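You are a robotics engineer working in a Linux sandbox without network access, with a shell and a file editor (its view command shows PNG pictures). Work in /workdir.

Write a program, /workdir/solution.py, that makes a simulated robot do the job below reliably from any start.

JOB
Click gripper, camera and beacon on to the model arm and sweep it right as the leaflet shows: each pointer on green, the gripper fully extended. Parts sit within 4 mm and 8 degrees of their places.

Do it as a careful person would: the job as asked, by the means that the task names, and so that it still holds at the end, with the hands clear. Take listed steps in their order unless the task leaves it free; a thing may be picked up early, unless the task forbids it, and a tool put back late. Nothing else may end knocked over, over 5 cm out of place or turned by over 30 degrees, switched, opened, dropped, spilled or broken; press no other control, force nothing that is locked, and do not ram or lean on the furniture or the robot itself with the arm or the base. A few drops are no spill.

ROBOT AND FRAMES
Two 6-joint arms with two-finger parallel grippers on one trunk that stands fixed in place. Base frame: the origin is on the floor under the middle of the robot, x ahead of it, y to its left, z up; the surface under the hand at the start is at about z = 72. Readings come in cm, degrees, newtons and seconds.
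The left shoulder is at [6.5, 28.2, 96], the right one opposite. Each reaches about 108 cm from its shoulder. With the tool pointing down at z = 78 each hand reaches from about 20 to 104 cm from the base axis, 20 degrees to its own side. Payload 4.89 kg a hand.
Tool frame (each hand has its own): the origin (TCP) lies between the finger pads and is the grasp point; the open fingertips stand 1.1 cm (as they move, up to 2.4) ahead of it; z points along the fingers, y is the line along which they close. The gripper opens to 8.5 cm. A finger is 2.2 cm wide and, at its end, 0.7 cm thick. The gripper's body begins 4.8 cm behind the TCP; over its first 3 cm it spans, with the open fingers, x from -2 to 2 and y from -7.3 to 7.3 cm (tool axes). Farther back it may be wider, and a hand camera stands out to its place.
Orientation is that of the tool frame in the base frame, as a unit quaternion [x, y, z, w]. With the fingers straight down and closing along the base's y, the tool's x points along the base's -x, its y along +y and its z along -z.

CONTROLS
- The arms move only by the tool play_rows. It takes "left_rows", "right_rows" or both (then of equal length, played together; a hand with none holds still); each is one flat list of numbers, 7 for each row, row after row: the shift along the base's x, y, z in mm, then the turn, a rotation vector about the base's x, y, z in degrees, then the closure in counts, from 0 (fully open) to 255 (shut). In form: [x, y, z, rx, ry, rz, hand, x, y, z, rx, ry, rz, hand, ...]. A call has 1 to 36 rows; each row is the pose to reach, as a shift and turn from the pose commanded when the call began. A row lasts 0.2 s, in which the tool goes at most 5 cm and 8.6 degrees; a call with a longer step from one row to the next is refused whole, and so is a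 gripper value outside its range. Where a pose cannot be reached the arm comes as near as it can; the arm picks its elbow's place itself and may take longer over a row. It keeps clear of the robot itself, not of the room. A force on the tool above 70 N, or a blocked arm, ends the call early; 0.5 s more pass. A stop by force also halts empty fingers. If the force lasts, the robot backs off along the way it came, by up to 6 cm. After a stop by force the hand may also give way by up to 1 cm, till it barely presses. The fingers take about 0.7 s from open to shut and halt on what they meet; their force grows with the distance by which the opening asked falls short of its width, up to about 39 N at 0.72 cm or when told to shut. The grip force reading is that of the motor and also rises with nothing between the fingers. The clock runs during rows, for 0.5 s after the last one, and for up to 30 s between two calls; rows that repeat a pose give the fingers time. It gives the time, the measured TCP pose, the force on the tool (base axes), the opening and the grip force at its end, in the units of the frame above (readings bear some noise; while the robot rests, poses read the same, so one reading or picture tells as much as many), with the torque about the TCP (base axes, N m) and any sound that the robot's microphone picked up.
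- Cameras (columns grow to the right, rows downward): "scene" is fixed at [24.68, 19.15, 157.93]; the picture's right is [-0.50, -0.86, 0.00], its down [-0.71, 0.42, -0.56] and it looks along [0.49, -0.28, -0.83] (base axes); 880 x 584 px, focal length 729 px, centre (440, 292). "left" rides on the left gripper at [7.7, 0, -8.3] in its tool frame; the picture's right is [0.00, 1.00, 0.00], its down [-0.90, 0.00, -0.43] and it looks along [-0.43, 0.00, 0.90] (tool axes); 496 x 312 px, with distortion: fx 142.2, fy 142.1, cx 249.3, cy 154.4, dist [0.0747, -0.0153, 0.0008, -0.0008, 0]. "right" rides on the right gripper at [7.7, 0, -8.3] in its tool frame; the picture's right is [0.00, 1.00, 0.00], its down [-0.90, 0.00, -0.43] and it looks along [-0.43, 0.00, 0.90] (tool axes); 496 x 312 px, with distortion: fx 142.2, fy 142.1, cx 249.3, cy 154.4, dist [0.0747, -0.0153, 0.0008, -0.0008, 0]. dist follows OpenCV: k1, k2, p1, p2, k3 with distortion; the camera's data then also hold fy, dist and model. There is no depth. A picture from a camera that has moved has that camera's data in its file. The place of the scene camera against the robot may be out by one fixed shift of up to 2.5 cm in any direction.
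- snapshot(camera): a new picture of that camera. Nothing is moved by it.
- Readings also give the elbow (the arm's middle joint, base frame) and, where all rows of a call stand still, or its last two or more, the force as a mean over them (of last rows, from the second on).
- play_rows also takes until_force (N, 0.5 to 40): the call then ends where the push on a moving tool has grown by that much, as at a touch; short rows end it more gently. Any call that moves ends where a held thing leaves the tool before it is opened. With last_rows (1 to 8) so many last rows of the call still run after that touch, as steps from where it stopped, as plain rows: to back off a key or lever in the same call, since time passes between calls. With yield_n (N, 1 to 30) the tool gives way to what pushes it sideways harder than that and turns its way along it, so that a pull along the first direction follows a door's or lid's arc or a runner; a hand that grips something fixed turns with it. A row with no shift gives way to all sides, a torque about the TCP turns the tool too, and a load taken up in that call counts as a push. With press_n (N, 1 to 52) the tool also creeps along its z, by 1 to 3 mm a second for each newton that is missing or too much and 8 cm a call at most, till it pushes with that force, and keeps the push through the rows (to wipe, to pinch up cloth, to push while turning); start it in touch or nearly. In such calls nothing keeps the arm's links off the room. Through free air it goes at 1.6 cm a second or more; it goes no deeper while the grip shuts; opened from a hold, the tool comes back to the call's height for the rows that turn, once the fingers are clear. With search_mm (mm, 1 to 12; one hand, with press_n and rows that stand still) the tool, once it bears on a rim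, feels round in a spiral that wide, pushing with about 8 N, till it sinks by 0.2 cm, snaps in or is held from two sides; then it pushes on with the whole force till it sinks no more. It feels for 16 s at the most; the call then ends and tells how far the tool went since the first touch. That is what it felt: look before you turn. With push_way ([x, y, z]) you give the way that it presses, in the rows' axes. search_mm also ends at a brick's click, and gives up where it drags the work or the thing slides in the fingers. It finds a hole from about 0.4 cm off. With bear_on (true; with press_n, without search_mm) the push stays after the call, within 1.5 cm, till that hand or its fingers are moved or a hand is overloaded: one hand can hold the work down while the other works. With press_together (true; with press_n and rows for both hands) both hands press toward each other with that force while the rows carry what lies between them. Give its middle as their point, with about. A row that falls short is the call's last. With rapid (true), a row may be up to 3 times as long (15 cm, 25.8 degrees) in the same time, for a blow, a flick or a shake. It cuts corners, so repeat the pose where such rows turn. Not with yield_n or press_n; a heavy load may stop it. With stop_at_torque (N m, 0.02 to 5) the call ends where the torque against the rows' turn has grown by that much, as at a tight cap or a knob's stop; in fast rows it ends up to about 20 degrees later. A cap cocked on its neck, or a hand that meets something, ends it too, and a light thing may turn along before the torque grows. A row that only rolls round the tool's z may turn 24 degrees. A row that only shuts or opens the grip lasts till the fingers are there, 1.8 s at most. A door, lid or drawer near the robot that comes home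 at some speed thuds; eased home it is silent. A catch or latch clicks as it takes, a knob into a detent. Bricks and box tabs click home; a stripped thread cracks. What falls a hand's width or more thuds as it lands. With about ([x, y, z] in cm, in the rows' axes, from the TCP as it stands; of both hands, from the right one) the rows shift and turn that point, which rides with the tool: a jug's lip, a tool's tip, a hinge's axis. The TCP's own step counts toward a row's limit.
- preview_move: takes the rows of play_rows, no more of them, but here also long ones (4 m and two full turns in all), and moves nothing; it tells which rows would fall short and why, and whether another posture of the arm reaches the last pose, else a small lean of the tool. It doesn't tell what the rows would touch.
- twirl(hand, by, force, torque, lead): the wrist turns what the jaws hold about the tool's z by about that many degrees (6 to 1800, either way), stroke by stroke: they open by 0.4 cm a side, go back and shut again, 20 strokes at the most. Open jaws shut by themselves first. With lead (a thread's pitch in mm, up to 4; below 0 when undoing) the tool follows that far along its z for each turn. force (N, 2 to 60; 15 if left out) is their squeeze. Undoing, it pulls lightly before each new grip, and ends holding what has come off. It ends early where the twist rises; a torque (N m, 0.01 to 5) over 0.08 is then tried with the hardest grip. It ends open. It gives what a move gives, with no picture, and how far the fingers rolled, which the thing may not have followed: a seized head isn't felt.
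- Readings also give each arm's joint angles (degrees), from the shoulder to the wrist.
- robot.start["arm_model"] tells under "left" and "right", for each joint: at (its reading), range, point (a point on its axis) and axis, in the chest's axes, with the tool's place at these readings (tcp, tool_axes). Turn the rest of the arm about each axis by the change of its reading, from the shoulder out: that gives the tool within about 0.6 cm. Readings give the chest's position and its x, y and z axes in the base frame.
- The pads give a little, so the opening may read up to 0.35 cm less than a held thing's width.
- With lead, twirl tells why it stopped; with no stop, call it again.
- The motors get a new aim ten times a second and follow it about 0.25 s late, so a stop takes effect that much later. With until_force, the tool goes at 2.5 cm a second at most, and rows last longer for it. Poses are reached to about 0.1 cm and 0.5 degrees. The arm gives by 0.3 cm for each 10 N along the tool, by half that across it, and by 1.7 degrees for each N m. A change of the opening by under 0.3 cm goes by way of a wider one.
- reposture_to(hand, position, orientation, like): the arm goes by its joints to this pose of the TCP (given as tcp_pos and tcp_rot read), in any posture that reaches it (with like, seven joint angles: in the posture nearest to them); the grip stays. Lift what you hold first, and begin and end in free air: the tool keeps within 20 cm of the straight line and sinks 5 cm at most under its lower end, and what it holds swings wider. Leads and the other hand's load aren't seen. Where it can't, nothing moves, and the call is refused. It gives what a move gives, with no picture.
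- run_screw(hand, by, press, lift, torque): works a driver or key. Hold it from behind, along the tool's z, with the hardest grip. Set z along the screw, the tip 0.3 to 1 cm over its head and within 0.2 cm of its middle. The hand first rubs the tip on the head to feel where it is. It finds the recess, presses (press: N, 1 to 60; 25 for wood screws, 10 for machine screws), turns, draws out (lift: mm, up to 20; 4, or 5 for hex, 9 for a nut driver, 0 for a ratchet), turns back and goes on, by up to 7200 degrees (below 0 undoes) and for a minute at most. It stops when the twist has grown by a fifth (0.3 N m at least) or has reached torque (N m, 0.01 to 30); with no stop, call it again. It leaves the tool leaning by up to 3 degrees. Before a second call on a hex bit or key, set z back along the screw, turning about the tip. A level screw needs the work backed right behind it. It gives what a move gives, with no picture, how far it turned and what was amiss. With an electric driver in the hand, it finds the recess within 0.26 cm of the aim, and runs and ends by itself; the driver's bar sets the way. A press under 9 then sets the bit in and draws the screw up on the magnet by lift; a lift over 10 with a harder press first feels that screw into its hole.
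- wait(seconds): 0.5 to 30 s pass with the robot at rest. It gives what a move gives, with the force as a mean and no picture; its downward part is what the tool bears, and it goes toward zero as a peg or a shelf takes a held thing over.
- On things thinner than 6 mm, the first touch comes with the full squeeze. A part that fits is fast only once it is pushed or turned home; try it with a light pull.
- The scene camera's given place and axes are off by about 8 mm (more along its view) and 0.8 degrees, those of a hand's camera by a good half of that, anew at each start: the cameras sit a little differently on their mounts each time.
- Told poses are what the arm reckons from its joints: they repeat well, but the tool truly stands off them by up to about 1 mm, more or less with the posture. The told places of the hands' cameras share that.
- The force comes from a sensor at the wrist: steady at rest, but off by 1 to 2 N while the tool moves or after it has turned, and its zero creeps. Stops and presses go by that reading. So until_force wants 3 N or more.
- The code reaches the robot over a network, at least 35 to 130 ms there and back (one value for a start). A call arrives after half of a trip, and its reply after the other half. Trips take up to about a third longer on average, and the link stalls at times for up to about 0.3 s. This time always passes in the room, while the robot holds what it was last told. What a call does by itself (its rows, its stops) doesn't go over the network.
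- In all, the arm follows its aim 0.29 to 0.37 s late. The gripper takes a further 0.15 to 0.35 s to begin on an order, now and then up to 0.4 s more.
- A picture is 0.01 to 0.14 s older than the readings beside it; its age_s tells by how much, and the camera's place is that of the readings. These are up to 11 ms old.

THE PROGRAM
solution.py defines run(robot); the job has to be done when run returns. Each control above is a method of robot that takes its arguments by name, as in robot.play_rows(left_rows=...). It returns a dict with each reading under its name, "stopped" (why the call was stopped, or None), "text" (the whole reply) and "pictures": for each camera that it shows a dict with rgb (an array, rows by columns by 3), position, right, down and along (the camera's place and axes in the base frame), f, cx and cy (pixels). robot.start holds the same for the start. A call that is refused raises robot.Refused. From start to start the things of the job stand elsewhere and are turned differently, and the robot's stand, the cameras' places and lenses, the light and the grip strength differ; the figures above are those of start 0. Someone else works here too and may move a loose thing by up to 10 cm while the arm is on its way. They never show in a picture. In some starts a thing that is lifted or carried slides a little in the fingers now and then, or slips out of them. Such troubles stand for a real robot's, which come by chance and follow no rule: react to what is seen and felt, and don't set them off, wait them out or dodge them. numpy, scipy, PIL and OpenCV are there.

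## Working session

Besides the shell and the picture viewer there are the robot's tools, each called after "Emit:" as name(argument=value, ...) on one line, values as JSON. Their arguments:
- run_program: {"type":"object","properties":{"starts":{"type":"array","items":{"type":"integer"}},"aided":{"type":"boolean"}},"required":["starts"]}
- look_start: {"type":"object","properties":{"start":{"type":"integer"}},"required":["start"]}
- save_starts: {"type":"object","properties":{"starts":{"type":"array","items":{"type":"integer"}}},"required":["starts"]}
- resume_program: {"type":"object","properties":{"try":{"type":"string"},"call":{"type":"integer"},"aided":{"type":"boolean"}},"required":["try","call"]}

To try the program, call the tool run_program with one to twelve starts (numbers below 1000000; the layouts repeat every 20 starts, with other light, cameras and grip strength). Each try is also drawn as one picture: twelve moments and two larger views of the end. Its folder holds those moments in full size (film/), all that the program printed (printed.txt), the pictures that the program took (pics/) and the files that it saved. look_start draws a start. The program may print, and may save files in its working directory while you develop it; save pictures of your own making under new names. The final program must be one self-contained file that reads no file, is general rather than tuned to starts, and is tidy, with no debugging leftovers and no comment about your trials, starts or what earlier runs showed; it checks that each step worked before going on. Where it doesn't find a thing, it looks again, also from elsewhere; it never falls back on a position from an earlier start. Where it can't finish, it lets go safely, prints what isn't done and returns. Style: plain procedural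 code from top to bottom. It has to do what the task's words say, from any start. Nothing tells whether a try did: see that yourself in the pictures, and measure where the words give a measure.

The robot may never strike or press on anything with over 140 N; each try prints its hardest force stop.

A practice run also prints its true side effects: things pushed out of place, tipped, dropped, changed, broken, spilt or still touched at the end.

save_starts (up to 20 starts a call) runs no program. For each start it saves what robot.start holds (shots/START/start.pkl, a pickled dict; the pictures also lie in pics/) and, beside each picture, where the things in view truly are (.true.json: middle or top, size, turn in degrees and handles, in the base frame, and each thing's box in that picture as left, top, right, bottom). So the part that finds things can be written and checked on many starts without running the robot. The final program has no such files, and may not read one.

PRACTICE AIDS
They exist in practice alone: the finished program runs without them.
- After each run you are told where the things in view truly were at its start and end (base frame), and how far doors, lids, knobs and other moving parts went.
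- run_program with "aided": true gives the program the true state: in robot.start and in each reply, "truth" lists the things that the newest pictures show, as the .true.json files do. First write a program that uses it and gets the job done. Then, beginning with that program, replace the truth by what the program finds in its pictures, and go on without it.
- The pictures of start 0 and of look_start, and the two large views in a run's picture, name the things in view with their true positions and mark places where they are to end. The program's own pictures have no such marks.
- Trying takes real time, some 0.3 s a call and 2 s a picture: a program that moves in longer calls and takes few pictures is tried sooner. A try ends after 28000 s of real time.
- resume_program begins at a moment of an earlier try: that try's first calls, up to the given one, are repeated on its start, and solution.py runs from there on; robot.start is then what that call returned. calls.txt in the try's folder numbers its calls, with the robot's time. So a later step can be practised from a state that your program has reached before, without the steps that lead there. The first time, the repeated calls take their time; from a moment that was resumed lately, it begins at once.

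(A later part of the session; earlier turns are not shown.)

```bash
cd /workdir/w; cat src/70_looking.py src/80_plans.py
```

```text
# ---------------------------------------------------------------- looking about

def use(cell, hand):
    """Makes this the working hand: the other one is parked, and its camera is calibrated."""
    for other in cell.hands.values():
        if other is not hand:
            park(cell, other)
    cell.hand = hand
    for _ in range(3):
        if not hand.calibrated:
            views = look(cell, model_middle(cell), 20, 6)
            if len(views) < 4 or not fit_mount(cell, hand, views):
                survey(cell)
    if not hand.calibrated:
        raise Stuck(f"the {hand.side} camera does not make out the model")


def model_middle(cell):
    return link_frames(cell.base, cell.joints)[[2, 3, 5], :3, 3].mean(0)


def look(cell, target, distance, count, views=()):
    """Adds views of a point, taken by the working hand from different sides, until there are so many."""
    hand, views, solids = cell.hand, list(views), obstacles(cell) + cell.hand.neighbour
    if not hand.held:
        set_opening(hand, FULLY_OPEN)
    ways = np.array(list(product(range(0, 360, 30), (12, 32, 52), range(0, 360, 90), (1, 1.25, 1.7))))
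    eyes = np.array([frame(target, Z * heading) @ spin(Y, 180 - slant) @ frame(-Z * distance * far, Z * twist)
                     for heading, slant, twist, far in ways])
    tools = eyes @ inv(hand.mount)
    costs = strain(hand.arm, tools) + 2.5 * (ways[:, 3] - 1) + cell.random.uniform(0, 0.1, len(ways))
    costs += 2 * np.maximum(tools[:, 2, 2] + 0.75, 0)
    while len(views) < count and np.isfinite(costs).any():
        effort = abs(posture(hand.arm, tools) - posture(hand.arm, hand.aim)).max(1)
        alike = sum(np.maximum(eyes[:, :3, 2] @ view.told[:3, 2] - 0.6, 0) * 8
                    + np.maximum(eyes[:, :3, 0] @ view.told[:3, 0], 0) * (count > 3) for view in views)
        best = np.argmin(np.nan_to_num(costs + 0.6 * effort + alike, nan=np.inf))
        costs[best] = np.inf
        sight = np.linspace(eyes[best, :3, 3], target - 5 * eyes[best, :3, 2], 12)
        if least_gap(sight, 0, solids) > 0.5 and travel(cell, hand, tools[best], 2.5):
            views.append(snapshot(cell, hand))
    return views


def survey(cell):
    """Looks over the whole table from high up, and finds the model and the leaflet. Returns the views."""
    hand = cell.hand
    side = np.sign(hand.arm.foot[1])
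    for attempt in range(3):
        shift = np.array([-4, -7 * side, 2]) * attempt + cell.random.uniform(-1.5, 1.5, 3) * [1, 1, 0]
        stations = [(66, 25, 104, 8), (68, 7, 104, 8), (66, -11, 104, 8), (68, -6, 104, 42), (68, 9, 104, 42), (68, 24, 104, 42)]
        views = [snapshot(cell, hand) for x, y, z, lean in stations
                 if travel(cell, hand, frame(shift + (x, y * side, z), Y * (180 - lean)), 2.5)]
        if views and find_model(cell, views):
            cell.leaflet = find_leaflet(cell, views) or cell.leaflet
            if cell.leaflet:
                cell.overview = views
                return views
    raise Stuck("the model or its leaflet is nowhere to be seen")


def look_at_model(cell, views=(), count=2):
    """Measures the model anew with the working hand, and searches for it if it has been moved."""
    for attempt in range(3):
        views = look(cell, model_middle(cell), 20, count, views)
        if fit_model(cell, views, 0.4, (7, 5, 3, 2, 1.5)):
            return views
        if attempt or not views or not find_model(cell, views):
            survey(cell)
        views = ()
    raise Stuck("the model cannot be made out")


def use_nearer(cell, point):
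    """Changes hands if a point is far for the working hand and well nearer for the other one."""
    use(cell, min(cell.hands.values(), key=lambda hand: max(norm((point - hand.arm.foot)[:2]), 80) - 8 * (hand is cell.hand)))


def look_at_part(cell, name, guess):
    """Measures a loose part at a guessed frame, or near it. False if it is not there."""
    for _ in range(3):
        cell.loose[name], middle = guess, carry(guess, Z * PARTS[name].middle)
        use_nearer(cell, middle)
        views = look(cell, middle, 17, 3)
        if len(views) < 2:
            break
        spots = {norm((spot - middle)[:2]): spot for spot in find_spots(cell, name, views)}
        pose, match = fit_part(cell, name, guess, views, (0.3, 0.3, 0.2, 1.5, 1.5, 5), (4, 3, 2, 1.5))
        if name not in cell.matches or match < GOOD_MATCH:
            pose, match = fit_resting(cell, name, spots[min(spots)], views) if min(spots, default=9) < 3 else (None, 0)
        if match > FAIR_MATCH:
            cell.loose[name], cell.matches[name] = pose, match
            return True
        cell.matches.pop(name, None)
        guess = next((frame(spot) for away, spot in spots.items() if 3 <= away < 25), None)
        if guess is None:
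            break
    del cell.loose[name]
    return False


def locate(cell, name):
    """Measures a loose part where it was last seen, or else searches the table for it."""
    if name in cell.loose and look_at_part(cell, name, cell.loose[name]):
        return
    for _ in range(3):
        if any(look_at_part(cell, name, frame(spot)) for spot in find_spots(cell, name, survey(cell))):
            return
    raise Stuck(f"the {name} is nowhere to be seen")


def begin(robot):
    """The state of the work: the hands, and what is known of the things on the table."""
    cell = SimpleNamespace(robot=robot, hands={}, table=72.0, base=None, joints=PACKED, leaflet=[], loose={},
                           matches={}, seated=[], overview=[], failures=0, random=np.random.default_rng(0))
    for side, sign in (("left", 1), ("right", -1)):
        cell.hands[side] = SimpleNamespace(
            side=side, arm=measure_arm(robot.start, side), closure=0, held=None, hold=None, mount_error=np.eye(4),
            calibrated=False, home=frame((44, 29 * sign, 106), Y * 180),
            neighbour=[block("hand", (22, 51), tuple(sorted((-20 * sign, -50 * sign))), (103, 145))])
    take_readings(cell, robot.start)
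    for side, hand in cell.hands.items():
        hand.aim, hand.mount = hand.tool, inv(hand.tool) @ camera_frame(robot.start["pictures"][side])
    cell.hand = cell.hands["left"]
    return cell


def take_stock(cell):
    """Finds the model, the leaflet and, roughly, the parts."""
    park(cell, cell.hands["right"])
    views = survey(cell)
    for name in reversed(PARTS):
        for spot in find_spots(cell, name, views)[:1]:
            cell.loose[name] = frame(spot)
    use(cell, cell.hand)


# ---------------------------------------------------------------- choosing grasps

def pinch(roll, pitch, height, depth, shift, width):
    """The tool frame that pinches a body lying along z at a height, with the fingertips so deep past its axis."""
    return frame(Z * height, Z * roll) @ spin(Y, 180 + pitch) @ frame((shift, 0, depth - fingertip(width)))


def covered(grasp, width, band, face=0.0):
    """How much of a band of the body lies between the pads, as a mean over a face of this width."""
    points = np.linspace(*band, 30)[:, None, None] * Z + np.linspace(*span(face), 15)[:, None] * np.cross(Z, grasp[:3, 1])
    points = carry(inv(grasp), points)
    return np.mean((abs(points[..., 0]) < 1.1) & (points[..., 2] < fingertip(width))) * (band[1] - band[0])


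def backed(tools):
    """The frames on the way from each tool frame straight back to its standoff."""
    return tools[..., None, :, :] @ np.array([frame(-Z * back) for back in np.linspace(0, STANDOFF, 5)])


def raised(tools, way):
    return np.array([frame(way * height) for height in (0, 1, 2.2, 3.5)]) @ tools[..., None, :, :]


def tightness(gaps, least):
    return 3 * max(least + 0.4 - gaps.min(), 0) if gaps.min() > least else np.inf


def hand_costs(cell):
    return np.array([0.8 * (hand is not cell.hand) + 0.4 * (not hand.calibrated) for hand in cell.hands.values()])


def cheapest(cell, costs, extra):
    """The index of the least cost when an extra cost, which is slow to work out, is added; None if all are infinite.

    After failures the costs are shaken, so that another way is tried."""
    costs = costs + cell.random.uniform(0, 0.4 * cell.failures, costs.shape)
    best, least, patience = None, np.inf, 150
    for index in zip(*np.unravel_index(np.argsort(costs, axis=None), costs.shape)):
        patience -= best is not None
        if costs[index] >= least or patience < 0:
            break
        total = costs[index] + extra(*index)
        if total < least:
            best, least = index, total
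    return best


@lru_cache(maxsize=None)
def exact_grasps(name):
    """The grasps in a part's frame that hold it squarely, by roll and kind, with their costs and widths."""
    part = PARTS[name]
    grasps, costs = [], []
    pitches = {sign * pitch for sign in (1, -1) for pitch in (0, 4, 8, 12, 16, 25, 35, 47, 60)}
    for pitch, depth, shift in product(sorted(pitches), (-0.2, 0.1, 0.4, 0.8), part.shifts):
        sine, cosine = np.sin(np.radians(pitch)), np.cos(np.radians(pitch))
        height = part.band[0] + depth * cosine + 1.1 * abs(sine) - shift * sine
        rolls = [pinch(roll, pitch, height, depth, shift, width) for roll, width in part.widths.items()]
        bite = covered(rolls[0], part.widths[0], part.band, part.face)
        if bite > 0.4 and (abs(pitch) > 20 or depth == 0.4):
            grasps.append(rolls)
            costs.append((pitch / 40) ** 2 + 0.3 * abs(shift) - 3 * bite)
    return SimpleNamespace(frames=np.swapaxes(grasps, 0, 1), costs=np.tile(costs, (len(part.widths), 1)) - min(costs),
                           widths=part.widths, symmetry=part.symmetry, solids=part.solids)


def plan_carry(cell, name, grasps, source, targets):
    """A hand and a grasp that take a part from one frame and put it at one of several. None if there are none."""
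    hands, sites, around = list(cell.hands.values()), [source, *targets], obstacles(cell, name)
    ways = [Z] + [target[:3, 2] for target in targets]
    rolls, widths = np.array(list(grasps.widths.items())).T

    @lru_cache(maxsize=None)
    def site_cost(which, site, roll, kind):
        arm, tool, solids = hands[which].arm, sites[site] @ grasps.frames[roll, kind], around + hands[which].neighbour
        opened = clearance(arm, backed(tool), hand_balls(widths[roll] + SPARE), solids + placed([(sites[site], grasps.solids)]))
        return tightness(opened, 0.25) + tightness(clearance(arm, raised(tool, ways[site]), hand_balls(widths[roll]), solids), 0.12)

    def extra(which, first, target, second, kind):
        cost = site_cost(which, 0, first, kind)
        return cost + site_cost(which, target + 1, second, kind) if np.isfinite(cost) else cost

    strains = np.array([[strain(hand.arm, np.concatenate([backed(pose @ grasps.frames), raised(pose @ grasps.frames, way)], 2)).max(2)
                         for pose, way in zip(sites, ways)] for hand in hands])
    take = strains[:, 0] + grasps.costs + hand_costs(cell)[:, None, None]
    put = strains[:, 1:] + np.linspace(0, 1.5, len(targets))[:, None, None]
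    misfit = np.where((rolls[:, None] - rolls) % grasps.symmetry, np.inf, 0)
    best = cheapest(cell, take[:, :, None, None] + put[:, None] + misfit[:, None, :, None], extra)
    if best is None:
        return None
    which, first, target, second, kind = best
    return SimpleNamespace(hand=hands[which], grasp=grasps.frames[first, kind], width=widths[first],
                           target=targets[target], turn=spin(Z, rolls[second] - rolls[first]))


def plan_seating(cell, name, source):
    return plan_carry(cell, name, exact_grasps(name), source, [seat_of(cell, name)])


def free_spots(cell, name):
    """Spots of bare table between the arms with room to stand a part on, the best first."""
    masks = [uncovered(view, own_hand(view, with_load=False)) for view in cell.overview]
    bare = cv2.erode(cv2.GaussianBlur(colour_map(cell.overview, masks, "plain", cell.table), (0, 0), 1.5), np.ones((17, 17)))
    points = MAP[::5, ::5] + Z * cell.table
    gaps = least_gap(points[:, :, None] + Z * 1.1, 3, standing_model(cell) + loose_solids(cell, name) + cell.leaflet)
    score = 6 * bare[::5, ::5] + np.minimum(gaps, 3.5) - norm(points[..., :2] - (62, 0), axis=-1) / 8
    score[(bare[::5, ::5] < 0.6) | (gaps < 1.5)] = -np.inf
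    spots = []
    while len(spots) < 5 and np.isfinite(score.max()):
        spots.append(points[np.unravel_index(score.argmax(), score.shape)])
        score[norm(points - spots[-1], axis=-1) < 7] = -np.inf
    return spots


def plan_standing(cell, name):
    """A plan to stand a part on a free spot, from where it can be taken anew."""
    stands = [frame(spot, Z * yaw) for spot in free_spots(cell, name) for yaw in range(0, PARTS[name].symmetry, 45)]
    return plan_carry(cell, name, exact_grasps(name), cell.loose[name], stands)


def plan_shifting(cell, name):
    """A plan to take a part round its middle, however it rests, and to lay it on a free spot."""
    pose = cell.loose[name]
    upright = spin(Z, np.degrees(np.arctan2(pose[1, 2], pose[0, 2])))
    corners = carry(inv(upright) @ pose, corners_of(name))
    low, high = corners.min(0), corners.max(0)
    upright = upright @ frame((*(low + high)[:2] / 2, max(low[2], cell.table)))
    widths = {roll: round(np.ptp(corners @ spin(Z, roll)[:3, 1]) + 0.3, 1) for roll in range(0, 360, 15)}
    pitches = np.array([0, -18, 18, -34, 34, -50, 50])
    depths = (0.75 - 1.1 * abs(np.sin(np.radians(pitches)))) / np.cos(np.radians(pitches))
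    frames = np.array([[pinch(roll, pitch, 1.1, depth, 0, 2.0) for pitch, depth in zip(pitches, depths)] for roll in widths])
    grasps = SimpleNamespace(frames=frames, costs=1.5 * np.array(list(widths.values()))[:, None] + (pitches / 40) ** 2,
                             widths=widths, symmetry=15, solids=[])
    plan = plan_carry(cell, name, grasps, upright, [frame(spot) for spot in free_spots(cell, name)])
    if plan is None:
        raise Stuck(f"no hand can get at the {name}")
    plan.grasp, plan.target = upright @ plan.grasp, plan.target @ plan.turn @ inv(upright) @ pose
    return plan


@lru_cache(maxsize=None)
def handle_of(joint):
    """What is pinched to move a joint: the link, the solid, its width, the grasps in the link's frame and their costs."""
    if joint in ("wrist", "slide"):
        kinds = product((90, 270), range(-90, 91, 15), (4.3,), (0.5, 0.9), (-0.7, 0, 0.7))
        grasps = [pinch(*kind, 2.38) for kind in kinds]
        bites = np.array([covered(grasp, 2.38, (3.8, 4.8)) for grasp in grasps])
        return 5, COLLAR, 2.38, np.array(grasps), np.where(bites > 0.65, 3 * (1 - bites), np.inf)
    link, tube, width, middle = (3, FOREARM_TUBE, 2.13, 4.35) if joint == "elbow" else (2, UPPER_TUBE, 2.3, 4.85)
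    kinds = np.array(list(product(range(0, 360, 15), (55, 72, 90, 108, 125, -55, -72, -90, -108, -125), (-0.7, 0, 0.7))))
    grasps = [spin(X, -90) @ pinch(roll, pitch, middle + along, 1.0, 0, width) for roll, pitch, along in kinds]
    return link, tube, width, np.array(grasps), ((abs(kinds[:, 1]) - 90) / 45) ** 2 + 0.2 * abs(kinds[:, 2] - 0.3)


def with_joint(cell, index, value):
    """The cell as it would be with one joint of the model moved."""
    return SimpleNamespace(**{**vars(cell), "joints": np.where(np.arange(5) == index, value, cell.joints)})


def plan_stroke(cell, joint):
    """A hand and a grasp that move a joint to its goal, or else part of the way."""
    index, hands = JOINTS.index(joint), list(cell.hands.values())
    link, handle, width, grasps, grasp_costs = handle_of(joint)
    ways = [np.linspace(cell.joints[index], cell.joints[index] + share * (GOAL - cell.joints)[index], 6) for share in (1, 0.55, 0.35)]
    stages = [[with_joint(cell, index, value) for value in way] for way in ways]
    frames = np.array([[link_frames(cell.base, stage.joints) for stage in way] for way in stages])
    tools = frames[:, None, :, link] @ grasps[:, None]
    links = model_solids(cell, (handle, BARREL if handle is COLLAR else None))
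    still = room(cell) + loose_solids(cell) + placed(zip(frames[0, 0, :index + 1], links))
    moving = placed(zip(frames[0, 0, index + 1:], links[index + 1:]))
    first, lasts = obstacles(cell), [obstacles(way[-1]) for way in stages]

    def extra(which, way, grasp):
        arm, path, other = hands[which].arm, tools[way, grasp], hands[which].neighbour
        return (tightness(clearance(arm, path, hand_balls(width), still + other), 0.25)
                + tightness(clearance(arm, path[:1], hand_balls(width), moving), 0.05 if handle is COLLAR else 0.25)
                + tightness(clearance(arm, backed(path[0]), hand_balls(width + SPARE), first + other), 0.3)
                + tightness(clearance(arm, backed(path[-1]), hand_balls(width + SPARE), lasts[way] + other), 0.3))

    every = np.concatenate([tools, backed(tools[:, :, 0]), backed(tools[:, :, -1])], 2)
    costs = np.array([strain(hand.arm, every).max(2) for hand in hands]) + grasp_costs
    best = cheapest(cell, costs + hand_costs(cell)[:, None, None] + np.array([0, 2.0, 4.0])[:, None], extra)
    if best is None:
        raise Stuck(f"no hand can get at the {joint}")
    return SimpleNamespace(hand=hands[best[0]], link=link, width=width, grasp=grasps[best[2]], end=ways[best[1]][-1])
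```

```bash
cd /workdir/w; cat src/90_steps.py
```

```text
# ---------------------------------------------------------------- clicking parts on

def let_go(cell, hand):
    """Opens the fingers a little and draws the hand straight back."""
    work_fingers(cell, hand, min(max(hand.opening, 2) + SPARE, FULLY_OPEN))
    hand.held = None
    move(cell, hand, hand.aim @ frame(-Z * STANDOFF), 0.8)


def holding(cell, hand):
    """Whether the part is still between the fingers; if it is not, it is taken to lie somewhere below."""
    if hand.held and hand.opening < 0.6:
        cell.loose[hand.held] = frame((hand.tool @ hand.hold)[:3, 3] * [1, 1, 0] + Z * cell.table)
        cell.matches.pop(hand.held, None)
        hand.held = None
    return hand.held is not None


def still_there(cell, name):
    """Checks and refines a loose part's frame in one more picture."""
    pose, match = fit_part(cell, name, cell.loose[name], [snapshot(cell, cell.hand)], (0.1, 0.1, 0.05, 0.5, 0.5, 2), (3, 2, 1.5))
    if match > ROUGH_MATCH:
        cell.loose[name] = pose
    return match > ROUGH_MATCH


def pick_up(cell, name, plan):
    """Takes a part and lifts it. False if it was not where it had been, or was not caught as planned."""
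    hand, part = plan.hand, PARTS[name]
    work_fingers(cell, hand, plan.width + SPARE)
    if not (travel(cell, hand, cell.loose[name] @ plan.grasp @ frame(-Z * STANDOFF)) and still_there(cell, name)):
        return False
    standoff = hand.aim
    if move(cell, hand, cell.loose[name] @ plan.grasp, 0.5, until_force=6) and still_there(cell, name):
        work_fingers(cell, hand, 0)
        if part.symmetry > 90 and abs(hand.opening - part.widths[0] - part.widths[90] + plan.width - 0.03) < 0.1:
            cell.loose[name] = cell.loose[name] @ spin(Z, 90)
        elif -0.2 < hand.opening - plan.width < 0.3:
            off = (inv(hand.tool) @ cell.loose.pop(name) - inv(plan.grasp)) @ np.r_[Z * part.middle, 1]
            hand.held, hand.hold = name, frame(off[:3] * [1, 0, 1]) @ inv(plan.grasp)
            move(cell, hand, frame(Z * 3.5) @ hand.aim, 0.5)
            return holding(cell, hand)
        work_fingers(cell, hand, plan.width + SPARE)
    move(cell, hand, standoff, 0.8)
    return False


def bring_over(cell, hand, place, height):
    """Carries the held part to a height over a place and measures its hold there. Returns the view, or None."""
    for _ in range(3):
        if holding(cell, hand) and travel(cell, hand, place @ frame(Z * height) @ inv(hand.hold)) and holding(cell, hand):
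            view = snapshot(cell, hand)
            fit_hold(cell, hand, view)
            return view
    holding(cell, hand)
    return None


def within_reach(cell, hand, pose):
    """Whether the hand can put the part down at a frame as it now holds it, and open there."""
    tool, solids = pose @ inv(hand.hold), obstacles(cell)
    return (np.isfinite(strain(hand.arm, raised(tool, pose[:3, 2]))).all()
            and clearance(hand.arm, backed(tool), hand_balls(round(hand.opening + SPARE, 1)), solids).min() > 0.1)


def set_down(cell, hand, pose):
    """Stands the held part on the table. False if it is still held."""
    name = hand.held
    if within_reach(cell, hand, pose) and travel(cell, hand, frame(Z * 3.5) @ pose @ inv(hand.hold)) and holding(cell, hand):
        fit_hold(cell, hand, snapshot(cell, hand))
        move(cell, hand, frame(-Z * 0.1) @ pose @ inv(hand.hold), 0.3, until_force=5)
        if holding(cell, hand):
            cell.loose[name] = hand.tool @ hand.hold
            let_go(cell, hand)
    return not holding(cell, hand)


def put_away(cell, hand):
    """Stands whatever the hand holds on a free spot of the table."""
    if holding(cell, hand):
        for spot, yaw in product(free_spots(cell, hand.held), range(0, 360, 30)):
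            if set_down(cell, hand, frame(spot, Z * yaw)):
                return
        raise Stuck(f"there is no room to put the {hand.held} down")


def shift_part(cell, name):
    """Takes a part that rests awkwardly and lays it where it is easily seen and reached."""
    plan = plan_shifting(cell, name)
    hand = plan.hand
    use(cell, hand)
    work_fingers(cell, hand, plan.width + SPARE)
    if travel(cell, hand, plan.grasp @ frame(-Z * STANDOFF)):
        if not move(cell, hand, plan.grasp, 0.5, until_force=6):
            move(cell, hand, hand.aim @ frame(-Z * 0.5))
        work_fingers(cell, hand, 0)
        if hand.opening > 0.6:
            hand.held, hand.hold = name, inv(hand.tool) @ cell.loose.pop(name)
            move(cell, hand, frame(Z * 3.5) @ hand.aim, 0.5)
            set_down(cell, hand, plan.target)
        else:
            let_go(cell, hand)
    cell.matches.pop(name, None)


def push_home(cell, hand, home, way):
    """Pushes the part along its seat's axis, never far ahead of where it has got.

    Returns whether it clicked, and how far short of its seat it came to a halt."""
    short, stalls = np.inf, 0
    while stalls < 2 and holding(cell, hand):
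        before, short = short, dot(hand.tool[:3, 3] - home[:3, 3], way)
        stalls += before - short < 0.06
        stopped = short < -0.5 or not move(cell, hand, frame(way * (short - 0.35 - 0.1 * stalls)) @ home, 0.12)
        if "snap" in str(cell.reply.get("heard")):
            return True, 0.0
        if stopped:
            break
    return False, short if holding(cell, hand) else np.inf


def push_afresh(cell, hand, way):
    """Lets a part that has sunk in without a click straighten itself in its seat, and pushes it again."""
    width = hand.opening
    move(cell, hand, frame(way * 0.2) @ hand.tool, 0.2)
    work_fingers(cell, hand, width + 0.8)
    work_fingers(cell, hand, 0)
    push_home(cell, hand, frame(-way * 0.2) @ hand.aim, way)


def insert(cell, hand, plan):
    """Lines the held part up with its seat by sight and pushes it on. False if it does not go on."""
    name, depth = hand.held, PARTS[hand.held].depth

    def place():
        return seat_of(cell, name) @ plan.turn

    view = bring_over(cell, hand, place(), depth + 2.5)
    if view and not fit_model(cell, [view], 0.1, (4, 3, 2, 1.5), ROUGH_MATCH):
        look_at_model(cell)
        view = bring_over(cell, hand, place(), depth + 2.5)
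    if not view or not within_reach(cell, hand, place()):
        return False
    for nudge in ((0, 0), (0, 0), (0.18, 0), (-0.18, 0), (0, 0.18), (0, -0.18)):
        if abs(hand.opening - plan.width) > 0.35:
            break
        move(cell, hand, place() @ frame(Z * (depth + 0.55)) @ inv(hand.hold), 0.4)
        if not holding(cell, hand):
            return False
        view = snapshot(cell, hand)
        fit_hold(cell, hand, view)
        if not fit_model(cell, [view], 0.06, (3, 2, 1.5), ROUGH_MATCH):
            break
        home, way = place() @ frame((*nudge, 0)) @ inv(hand.hold), place()[:3, 2]
        move(cell, hand, frame(way * (depth + 0.2)) @ home, 0.2)
        clicked, short = push_home(cell, hand, home, way)
        if short < 0.25:
            if not clicked:
                push_afresh(cell, hand, way)
            return holding(cell, hand)
        move(cell, hand, frame(way * (depth + 0.8)) @ home, 0.3)
    move(cell, hand, frame(place()[:3, 2] * 2) @ hand.aim, 0.5)
    return False


def check_seat(cell, name, views):
    """Measures a part on its seat, and books it as seated or as loose."""
    cell.seated = [other for other in cell.seated if other != name]
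    seat = seat_of(cell, name)
    pose, match = fit_part(cell, name, seat, views, (0.2, 0.2, 0.3, 4, 4, 4), (4, 3, 2, 1.5))
    shift, turn = difference(seat, pose)
    if match > ROUGH_MATCH and norm(shift) < 0.3 and norm(turn) < 7:
        cell.seated.append(name)
    else:
        cell.loose[name] = pose if match > MATCH else frame(seat[:3, 3] * [1, 1, 0] + Z * cell.table)
        cell.matches[name] = match


def click_on(cell, name):
    """Takes a part to its seat; one that cannot go there as it rests is first stood or laid elsewhere."""
    missed = 0
    for attempt in range(16):
        cell.failures = missed + attempt // 4
        locate(cell, name)
        exact = cell.matches[name] > MATCH and missed < 3
        direct = exact and plan_seating(cell, name, cell.loose[name])
        plan = direct or exact and plan_standing(cell, name)
        if not plan:
            shift_part(cell, name)
            missed = 0
        else:
            use(cell, plan.hand)
            if not pick_up(cell, name, plan):
                missed += 1
            elif not direct:
                set_down(cell, plan.hand, plan.target @ plan.turn)
            elif insert(cell, plan.hand, plan):
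                let_go(cell, plan.hand)
                cell.seated.append(name)
                views = look(cell, carry(seat_of(cell, name), Z * 1.5), 16, 3, [snapshot(cell, plan.hand)])
                check_seat(cell, name, look_at_model(cell, views))
                if name in cell.seated:
                    return
        put_away(cell, cell.hand)
    raise Stuck(f"the {name} does not click on")


def part_order(cell):
    """The parts as listed, unless the gripper would bar the way to the camera's seat."""
    after = SimpleNamespace(**{**vars(cell), "seated": ["gripper"]})
    return list(PARTS) if plan_seating(after, "camera", seat_of(cell, "camera")) else ["camera", "gripper", "beacon"]


# ---------------------------------------------------------------- setting joints

def joint_is_set(cell, joint):
    return (abs(cell.joints - GOAL) < TOLERANCE)[JOINTS.index(joint)]


def lead(cell, plan, base, start, end, at_rest):
    """Leads the pinched link from one setting of the joints to another. False if it does not follow easily."""
    hand = plan.hand
    settings = np.linspace(start, end, int(np.max(abs(end - start) / PACE)) + 2)[1:]
    for stretch in np.array_split(settings, len(settings) // 10 + 1):
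        if abs(hand.opening - plan.width) > 0.4 or norm(hand.force - at_rest) > 30:
            return False
        if not follow(cell, hand, [link_frames(base, joints)[plan.link] @ plan.grasp for joints in stretch]):
            return False
        cell.joints, start = cell.joints + stretch[-1] - start, stretch[-1]
    return True


def stroke(cell, joint, plan):
    """Pinches a link and takes it along its joint's path; what it is then seen to lag behind is made up."""
    hand, index = plan.hand, JOINTS.index(joint)

    def grasp():
        return link_frames(cell.base, cell.joints)[plan.link] @ plan.grasp

    work_fingers(cell, hand, plan.width + SPARE)
    if not (travel(cell, hand, grasp() @ frame(-Z * STANDOFF))
            and fit_model(cell, [snapshot(cell, hand)], 0.08, (3, 2, 1.5), ROUGH_MATCH)):
        return
    standoff = hand.aim
    if not move(cell, hand, grasp(), 0.5, until_force=6):
        move(cell, hand, standoff, 0.8)
        return
    at_rest, base, start = hand.force, cell.base, cell.joints
    work_fingers(cell, hand, 0)
    aim = np.where((np.arange(5) < index) & (abs(start - GOAL) < TOLERANCE), GOAL, start)
    aim[index] = plan.end + OVERRUN[index] * np.sign(plan.end - start[index])
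    for _ in range(2):
        if not (lead(cell, plan, base, start, aim, at_rest)
                and fit_model(cell, [snapshot(cell, hand)], 0.2, (6, 4, 3, 2, 1.5), ROUGH_MATCH)):
            break
        lag = plan.end - cell.joints[index]
        if abs(lag) < 0.4 * TOLERANCE[index] or abs(lag) > 3 * TOLERANCE[index]:
            break
        start, aim = aim, aim + lag * np.eye(5)[index]
    let_go(cell, hand)


def set_joint(cell, joint):
    for attempt in range(6):
        if joint_is_set(cell, joint):
            return
        cell.failures = max(attempt - 1, 0)
        plan = plan_stroke(cell, joint)
        use(cell, plan.hand)
        stroke(cell, joint, plan)
        look_at_model(cell, count=3)
    if not joint_is_set(cell, joint):
        raise Stuck(f"the {joint} does not come to its mark")


# ---------------------------------------------------------------- the job

def inspect(cell):
    """Measures every joint and every seated part anew."""
    for name in list(cell.seated):
        views = look(cell, carry(seat_of(cell, name), Z * 1.5), 17, 2)
        check_seat(cell, name, look_at_model(cell, views))
    look_at_model(cell, count=4)


def undone(cell):
    return ([f"the {name} is not clicked on" for name in PARTS if name not in cell.seated]
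            + [f"the {joint} is not set" for joint in LEAFLET_ORDER if not joint_is_set(cell, joint)])


def work(cell):
    take_stock(cell)
    order = part_order(cell)
    for _ in range(3):
        for name in order:
            if name not in cell.seated:
                click_on(cell, name)
        for joint in LEAFLET_ORDER:
            set_joint(cell, joint)
        inspect(cell)
        if not undone(cell):
            return


def clear_hands(cell):
    for hand in cell.hands.values():
        put_away(cell, hand)
        park(cell, hand)


def run(robot):
    cell = begin(robot)
    for stage in (work, clear_hands):
        try:
            stage(cell)
        except (Stuck, robot.Refused) as trouble:
            print("Stopped:", trouble)
    print("Not done: " + "; ".join(undone(cell)) if undone(cell) else "Done.")
```

```bash
cd /workdir/w; cat src/30_pictures.py src/60_finding.py
```

```text
# ---------------------------------------------------------------- pictures

# Colours as they look beside the table's white.
COLOURS = {"table": (1.0, 1.0, 1.0), "white": (0.9, 0.9, 0.88), "grey": (0.78, 0.77, 0.75),
           "black": (0.17, 0.17, 0.17), "blue": (0.26, 0.34, 0.45), "green": (0.16, 0.62, 0.24),
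           "red": (0.72, 0.17, 0.17), "yellow": (0.75, 0.58, 0.14), "orange": (0.95, 0.44, 0.13)}
# From RGB to a damped brightness and two colour differences.
OPPONENT = np.array([[0.2, 0.3, 0.1], [0.7, -0.7, 0.0], [0.35, 0.35, -0.7]])
# The range of hue and the least saturation by which a colour is told.
HUES = {"orange": (8, 33, 0.6), "yellow": (35, 62, 0.55), "green": (95, 165, 0.4), "blue": (190, 240, 0.22)}
# Shares of an outline that match, from a thing that is barely made out to one that is found for certain.
ROUGH_MATCH, FAIR_MATCH, MATCH, GOOD_MATCH = 0.25, 0.33, 0.42, 0.55
# A map of the ground within the robot's reach.
CELL = 0.4
MAP = np.stack(np.meshgrid(np.arange(30, 112, CELL), np.arange(-62, 62, CELL), 0.0, indexing="ij"), -1)[:, :, 0]


def camera_frame(picture):
    out = np.eye(4)
    out[:3, :3] = Rotation.from_matrix(np.array([picture[k] for k in ("right", "down", "along")]).T).as_matrix()
    out[:3, 3] = picture["position"]
    return out


def balanced(rgb):
    """The picture divided by the colour of the white table."""
    image = rgb.astype(np.float32)
    pixels = image[:image.shape[0] * 2 // 3:4, ::4].reshape(-1, 3)
    light = pixels.mean(1)
    pale = pixels[light > np.percentile(light, 50)]
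    tint = np.ptp(pale, axis=1) / pale.mean(1)
    return image / np.median(pale[tint <= np.percentile(tint, 50)], axis=0)


def pixels_of(view, points):
    """Where points given in the camera's frame lie in its picture."""
    k1, k2, p1, p2, k3 = view.lens["dist"]
    depth = np.maximum(points[..., 2], 1e-3)
    x, y = points[..., 0] / depth, points[..., 1] / depth
    r = x * x + y * y
    grow = np.where(r < 4, 1 + r * (k1 + r * (k2 + r * k3)), 2)
    u = x * grow + 2 * p1 * x * y + p2 * (r + 2 * x * x)
    v = y * grow + 2 * p2 * x * y + p1 * (r + 2 * y * y)
    return np.stack([view.lens["cx"] + view.lens["f"] * u, view.lens["cy"] + view.lens["fy"] * v], -1)


def read(image, pixels):
    """The image's values at a 2-D array of pixels; NaN outside it."""
    place = np.clip(pixels - 0.5, -9, 9999).astype(np.float32)
    return cv2.remap(image, place, None, cv2.INTER_LINEAR, borderValue=(np.nan,) * 4)


def outline(body, step):
    """Even samples of a solid's outline: the corners they lie between, and how far along."""
    flat = body.points[:, :2] / body.points[:, 2:]
    first = cv2.convexHull(flat.astype(np.float32), returnPoints=False)[:, 0]
    second = np.roll(first, -1)
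    ends = np.r_[0, np.cumsum(norm(flat[second] - flat[first], axis=1))]
    count = int(np.clip(ends[-1] / step, 6, 90))
    along = np.interp((np.arange(count) + 0.5) * ends[-1] / count, ends, np.arange(len(ends)))
    side = along.astype(int)
    return first[side], second[side], along - side


def find_edges(view, solids, wanted, reach):
    """Looks across the visible outlines of the first so many solids for the edges in the picture."""
    pixel = 1 / view.lens["f"]
    found = [(k, *outline(s, 2 * pixel)) for k, s in enumerate(solids[:wanted]) if s.points[:, 2].min() > 2]
    if not found:
        return None
    owner = np.concatenate([np.full(len(a), k) for k, a, _, _ in found])
    first = np.vstack([solids[k].points[a] for k, a, _, _ in found])
    second = np.vstack([solids[k].points[b] for k, _, b, _ in found])
    share = np.concatenate([t for _, _, _, t in found])[:, None]
    points = (first / first[:, 2:] * (1 - share) + second / second[:, 2:] * share)
    points /= (1 - share) / first[:, 2:] + share / second[:, 2:]
    rays = points / points[:, 2:]
    outward = unit(np.cross(second / second[:, 2:] - first / first[:, 2:], Z))
    hits, square = first_hit(solids, np.vstack([rays + outward * pixel * d for d in (-1.5, -0.4, 0.4, 1.5)]))
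    hits, square = hits.reshape(4, -1), square.reshape(4, -1)
    shade = np.array([COLOURS.get(s.colour, (np.nan,) * 3) for s in solids] + [COLOURS["table"]]) @ OPPONENT.T
    step = shade[hits[2]] - shade[hits[1]]
    keep = (hits[1] == owner) & (norm(step, axis=1) > 0.24) & (square[0] > 0.3) & (square[1] > 0.15)
    keep &= (norm(shade[hits[0]] - shade[hits[1]], axis=1) < 0.15) & (norm(shade[hits[3]] - shade[hits[2]], axis=1) < 0.15)
    if not keep.any():
        return None
    points, rays, outward, step, owner = points[keep], rays[keep], outward[keep], step[keep], owner[keep]
    pixels = pixels_of(view, rays)
    tangent = unit(pixels_of(view, rays + np.cross(Z, outward) * pixel) - pixels)
    normal = tangent[:, ::-1] * [1, -1]
    offsets = np.arange(-reach - 1.5, reach + 1.6, 0.5)
    across = pixels[:, None] + normal[:, None] * offsets[:, None]
    profile = sum(read(view.tones, across + tangent[:, None] * d) for d in (-0.7, 0.7)) / 2
    profile = np.einsum("ijk,ik->ij", profile, step / (step ** 2).sum(1)[:, None])
    rise = (profile[:, 4:] + profile[:, 3:-1] - profile[:, 1:-3] - profile[:, :-4]) / 2
    seen = np.isfinite(rise).all(1)
    rise, offsets = np.nan_to_num(rise), offsets[2:-2]
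    best = np.argmax(rise[:, 1:-1] * np.exp(-0.5 * (offsets[1:-1] / (1.2 * reach)) ** 2), 1) + 1
    before, peak, after = (rise[np.arange(len(best)), best + d] for d in (-1, 0, 1))
    offset = offsets[best] + np.clip(0.25 * (after - before) / np.maximum(2 * peak - before - after, 1e-4), -0.5, 0.5)
    weight = np.clip((peak - 0.08) / 0.2, 0, 1) * (np.maximum(before, after) < peak * 1.05)
    return SimpleNamespace(points=points[seen], owner=owner[seen], normal=normal[seen], weight=weight[seen],
                           offset=offset[seen], pixels=(pixels + normal * offset[:, None])[seen])


# ---------------------------------------------------------------- finding things in pictures

def make_view(hand, picture):
    image = balanced(picture["rgb"])
    return SimpleNamespace(hand=hand, lens=picture, image=image, tones=(image @ OPPONENT.T).astype(np.float32),
                           told=camera_frame(picture), opening=round(min(hand.opening, FULLY_OPEN), 1))


def snapshot(cell, hand):
    return make_view(hand, cell.robot.snapshot(camera=hand.side)["pictures"][hand.side])


def from_base(view):
    """The base frame as the camera sees it, with the error of the camera's mount taken out."""
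    return inv(view.told @ view.hand.mount_error)


def from_tool(view):
    return inv(view.hand.mount @ view.hand.mount_error)


def own_hand(view, with_load=True):
    """The solids of the hand that carries the camera, and of what it holds, in the camera's frame."""
    pieces = [(from_tool(view), hand_solids(view.opening))]
    if view.hand.held and with_load:
        pieces.append((from_tool(view) @ view.hand.hold, PARTS[view.hand.held].solids))
    return placed(pieces)


def known_solids(cell, view, but=None):
    """The model and the loose parts in the camera's frame."""
    return placed([(from_base(view), standing_model(cell) + loose_solids(cell, but))])


def fit(views, bodies, frames_at, backdrops, spread, reaches):
    """Moves bodies until their outlines lie on the edges in the views.

    frames_at(change, view) gives the bodies' frames in the camera's frame, and spread tells how large each
    number of the change is likely to be. Returns the change, and the share of the outlines that matches."""
    spread = np.array(spread, float)
    change, match = np.zeros(len(spread)), 0.0
    body_of = np.array([k for k, solids in enumerate(bodies) for _ in solids])
    for reach in reaches:
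        misses, weights = [], []
        for view, backdrop in zip(views, backdrops):
            frames = np.array([frames_at(change + step, view) for step in np.vstack([0 * spread, np.diag(spread) / 100])])
            edges = find_edges(view, placed(zip(frames[0], bodies)) + backdrop, len(body_of), reach)
            if edges is not None:
                moves = (frames @ inv(frames[0]))[:, body_of[edges.owner], :3]
                points = dot(moves[..., :3], edges.points[:, None]) + moves[..., 3]
                misses.append(dot(pixels_of(view, points) - edges.pixels, edges.normal))
                weights.append(edges.weight)
        if not misses:
            return change, 0.0
        misses, weights = np.hstack(misses), np.hstack(weights)
        miss, slopes, step = misses[0], (misses[1:] - misses[0]).T * 100, 0 * spread
        for _ in range(6):
            trust = slopes.T * weights / (1 + ((miss + slopes @ step) / (0.35 * reach)) ** 2) / max(1, reach / 2) ** 2
            step = np.linalg.solve(trust @ slopes + np.eye(len(spread)), -trust @ miss - change / spread)
        change = change + step * spread
        match = dot(weights, np.exp(-((miss + slopes @ step) / 0.8) ** 2)) / (len(miss) + 10)
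    return change, match


def changed_model(cell, change):
    return frame(change[:3]) @ cell.base @ spin(Z, change[3]), cell.joints + change[4:9]


def fit_model(cell, views, slack, reaches, least=MATCH):
    """Fits the model's place and joints, given how far off they may be. False if its outlines are not there."""
    def frames_at(change, view):
        return from_base(view) @ link_frames(*changed_model(cell, change))

    backdrops = [own_hand(view) + placed([(from_base(view), loose_solids(cell))]) for view in views]
    spread = slack * np.array([1, 1, 0.5, 3, 5, 5, 5, 7, 0.6])
    change, match = fit(views, model_solids(cell), frames_at, backdrops, spread, reaches)
    if match > least:
        cell.base, cell.joints = changed_model(cell, change)
        cell.table = cell.base[2, 3]
    return match > least


def fit_mount(cell, hand, views):
    """Finds how the hand's camera truly sits, from the model seen from several sides and from the finger pads."""
    def frames_at(change, view):
        error = inv(frame(change[9:12], change[12:]))
        return [*(error @ from_base(view) @ link_frames(*changed_model(cell, change))), error @ from_tool(view)]

    pads = hand_solids(views[0].opening)[:2]
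    backdrops = [own_hand(view)[2:] + placed([(from_base(view), loose_solids(cell))]) for view in views]
    spread = [0.7, 0.7, 0.5, 2, 3, 3, 3, 4, 0.3, 0.3, 0.3, 0.4, 0.6, 0.6, 0.6]
    change, match = fit(views, model_solids(cell) + [pads], frames_at, backdrops, spread, (8, 6, 4, 3, 2, 1.5))
    if match > MATCH:
        cell.base, cell.joints = changed_model(cell, change)
        cell.table = cell.base[2, 3]
        hand.mount_error, hand.calibrated = hand.mount_error @ frame(change[9:12], change[12:]), True
    return match > MATCH


def fit_part(cell, name, pose, views, spread, reaches):
    """Fits a part from a first guess of its frame. Returns the frame and how well it matches."""
    middle = frame(carry(pose, Z * PARTS[name].middle))

    def moved(change):
        return middle @ frame(change[:3], change[3:]) @ inv(middle) @ pose

    backdrops = [own_hand(view) + known_solids(cell, view, name) for view in views]
    change, match = fit(views, [PARTS[name].solids], lambda change, view: [from_base(view) @ moved(change)],
                        backdrops, spread, reaches)
    return moved(change), match


def fit_hold(cell, hand, view):
    """Measures how the part lies between the pads, where it may have slid down or swung, if it can be seen."""
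    part = PARTS[hand.held]
    middle = frame(carry(hand.hold, Z * np.mean(part.band)))
    backdrop = own_hand(view, with_load=False) + known_solids(cell, view)
    down = unit(hand.tool[2, :3] * [-1, 0, -1])

    def attempt(slid, swung):
        def moved(change):
            shift = down * (slid + change[0]) + np.cross(Y, down) * change[1]
            return middle @ frame(shift, Y * (swung + change[2])) @ inv(middle) @ hand.hold

        change, match = fit([view], [part.solids], lambda change, _: [from_tool(view) @ moved(change)], [backdrop],
                            (0.12, 0.05, 0.8 + 1.5 * (slid > 0) + abs(swung) / 4), (3, 2, 1.5))
        return match - 0.06 * (slid > 0) - 0.2 * (swung != 0), moved(change)

    match, hold = max((attempt(*guess) for guess in product((0, 0.25, 0.5, 0.8), (0, -14, 14))), key=lambda result: result[0])
    if match > ROUGH_MATCH:
        hand.hold = hold


def resting_poses(name, spot, tilt):
    """The frames of a part that rests at this tilt with its middle over a spot."""
    part = PARTS[name]
    rolls = (0, 45, 90, 135) if tilt == 90 and part.symmetry > 90 else (0,)
    turns = [spin(X, tilt) @ spin(Z, roll) @ frame(-Z * part.middle) for roll in rolls]
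    return [frame(spot - Z * carry(turn, corners_of(name))[:, 2].min(), Z * yaw) @ turn
            for turn in turns for yaw in range(0, 360 if tilt == 90 else part.symmetry, 30)]


def fit_resting(cell, name, spot, views):
    """The frame of a part that stands, lies or leans near a spot, and how well it matches."""
    results = []
    for tilts, lean in (((0,), 1.5), ((90, 180), 10)):
        rough = [fit_part(cell, name, pose, views, (0.8, 0.8, 0.7, lean, lean, 20), (7, 5, 3, 2))
                 for tilt in tilts for pose in resting_poses(name, spot, tilt)]
        results += [fit_part(cell, name, pose, views, (0.3, 0.3, 0.2, lean, lean, 8), (3, 2, 1.5, 1.5))
                    for pose, _ in sorted(rough, key=lambda result: -result[1])[:4]]
        pose, match = max(results, key=lambda result: result[1])
        if match > GOOD_MATCH:
            break
    return pose, match


def uncovered(view, solids):
    """A picture that is 1 where none of the solids (in the camera's frame) is seen, and NaN where one is."""
    rows, columns = view.image.shape[:2]
    lens = view.lens
    pixels = np.stack(np.meshgrid(np.arange(1.0, columns, 2), np.arange(1.0, rows, 2)), -1)
    matrix = np.array([[lens["f"], 0, lens["cx"]], [0, lens["fy"], lens["cy"]], [0, 0, 1]])
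    rays = cv2.undistortPoints(pixels.reshape(-1, 1, 2), matrix, np.array(lens["dist"]))[:, 0]
    hits = first_hit(solids, np.c_[rays, np.ones(len(rays))])[0].reshape(pixels.shape[:2]) >= 0
    covered = cv2.resize(cv2.dilate(hits.astype(np.uint8), np.ones((5, 5))), (columns, rows))
    return np.where(covered, np.nan, 1).astype(np.float32)


def showing(view, colour):
    """1 where the picture has this colour, else 0. Plain is the bare table."""
    hue, strength, light = cv2.split(cv2.cvtColor(view.image, cv2.COLOR_RGB2HSV))
    if colour == "black":
        return (light < 0.36) & (strength * light < 0.09)
    if colour == "pale":
        return (light > 0.45) & (strength < 0.25)
    if colour == "plain":
        return (light > 0.65) & (strength < 0.2) & (abs(cv2.blur(light, (2, 2)) - cv2.blur(light, (9, 9))) < 0.035)
    low, high, least = HUES[colour]
    return (hue > low) & (hue < high) & (strength > least) & (light > 0.2)


def layers(views, images, points):
    """What each view's image shows at a 2-D array of points of the room."""
    return np.array([read(image, pixels_of(view, carry(from_base(view), points))) for view, image in zip(views, images)])


def colour_map(views, masks, colour, height):
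    """For each cell of the map, the share of the views that see the colour there at this height."""
    seen = layers(views, [showing(view, colour) * mask for view, mask in zip(views, masks)], MAP + Z * height)
    return np.nansum(seen, 0) / np.maximum(np.isfinite(seen).sum(0), 2)


def blobs(share, size):
    """Keeps the spots of about this size in a map and drops the wide patches."""
    return cv2.GaussianBlur(share, (0, 0), size / 3 / CELL) - 1.5 * cv2.GaussianBlur(share, (0, 0), 1.6 * size / CELL)


def find_model(cell, views):
    """Tries every place and heading of the model against its coloured spots, and fits the best one."""
    masks = [uncovered(view, own_hand(view)) for view in views]
    frames = link_frames(np.eye(4), cell.joints)
    spots = [carry(frames[link], place) for _, link, place in LANDMARKS]
    maps = [np.sqrt(blobs(colour_map(views, masks, mark[0], cell.table + spot[2]), 3).clip(0))
            for mark, spot in zip(LANDMARKS, spots)]
    best = 0
    for yaw in range(0, 360, 2):
        shifts = carry(spin(Z, yaw), spots)[:, :2] / CELL
        score = sum(np.roll(share, -shift.round().astype(int), (0, 1)) for share, shift in zip(maps, shifts))
        if score.max() > best:
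            best, base = score.max(), frame(MAP[np.unravel_index(score.argmax(), score.shape)] + Z * cell.table, Z * yaw)
    if best > 0:
        before, cell.base = cell.base, base
        if fit_model(cell, views, 0.5, (6, 4, 3, 2, 2), ROUGH_MATCH):
            return True
        cell.base = before
    return False


def find_spots(cell, name, views):
    """The likeliest spots of the table for a part, by its colour."""
    part = PARTS[name]
    masks = [uncovered(view, own_hand(view) + [s for s in known_solids(cell, view, name) if s.colour not in ("grey", "white")])
             for view in views]
    on_table = cv2.GaussianBlur(colour_map(views, masks, "pale", cell.table), (0, 0), 3.5 / CELL)
    score = blobs(colour_map(views, masks, part.colour, cell.table + part.middle), 2.2) * (2 * on_table - 0.5).clip(0, 1)
    score *= np.exp(-(norm((MAP - cell.base[:3, 3])[..., :2], axis=-1) / 70) ** 4)
    score[least_gap(MAP[:, :, None] + Z * (cell.table + part.middle), 0, cell.leaflet) < -1] = 0
    spots = []
    while len(spots) < 3 and score.max() > 0.1:
        spots.append(MAP[np.unravel_index(score.argmax(), score.shape)] + Z * cell.table)
        score[norm((MAP - spots[-1])[..., :2], axis=-1) < 5] = 0
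    return spots


def find_leaflet(cell, views):
    """The leaflet as an obstacle: the leaning plane on which all views agree about the print. None if there is none."""
    inks = []
    for view in views:
        light = view.image.mean(2)
        ink = cv2.morphologyEx(light, cv2.MORPH_BLACKHAT, np.ones((7, 7))).clip(0, 0.35)
        inks.append((cv2.GaussianBlur(ink, (0, 0), 1.2) - cv2.GaussianBlur(ink, (0, 0), 5))
                    * uncovered(view, own_hand(view) + known_solids(cell, view)))
    along = np.arange(-45, 45, 0.6)
    sheet = along[:, None, None] * Y + np.linspace(0.15, 0.95, 30)[:, None] * LEAFLET_TOP
    window = int(LEAFLET_WIDTH / 0.6) - 3

    def agreement(place):
        pose = frame((place[0], cell.base[1, 3] + 20, cell.table), Z * place[1])
        seen = layers(views, inks, carry(pose, sheet))
        pairs = (np.nansum(seen, 0) ** 2 - np.nansum(seen ** 2, 0)) / np.maximum(np.isfinite(seen).sum(0), 2) ** 2
        sums = np.convolve(pairs.mean(1), np.ones(window) / window, "valid")
        return sums.max(), pose @ frame(Y * (along[sums.argmax()] + 0.3 * window))

    rough = max(product(np.arange(65, 115, 1.5), range(-40, 41, 4)), key=lambda place: agreement(place)[0])
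    score, pose = max((agreement(np.add(rough, step)) for step in product((-1, -0.5, 0, 0.5, 1), range(-3, 4))),
                      key=lambda result: result[0])
    side = [(-0.8, 0, 0), LEAFLET_TOP + (-0.4, 0, 0.8), LEAFLET_TOP + (7, 0, 0.8), (20.5, 0, 0)]
    corners = [corner + Y * end for corner in side for end in span(LEAFLET_WIDTH + 6)]
    return [solid("white", carry(pose, corners))] if score > 1e-5 else None
```

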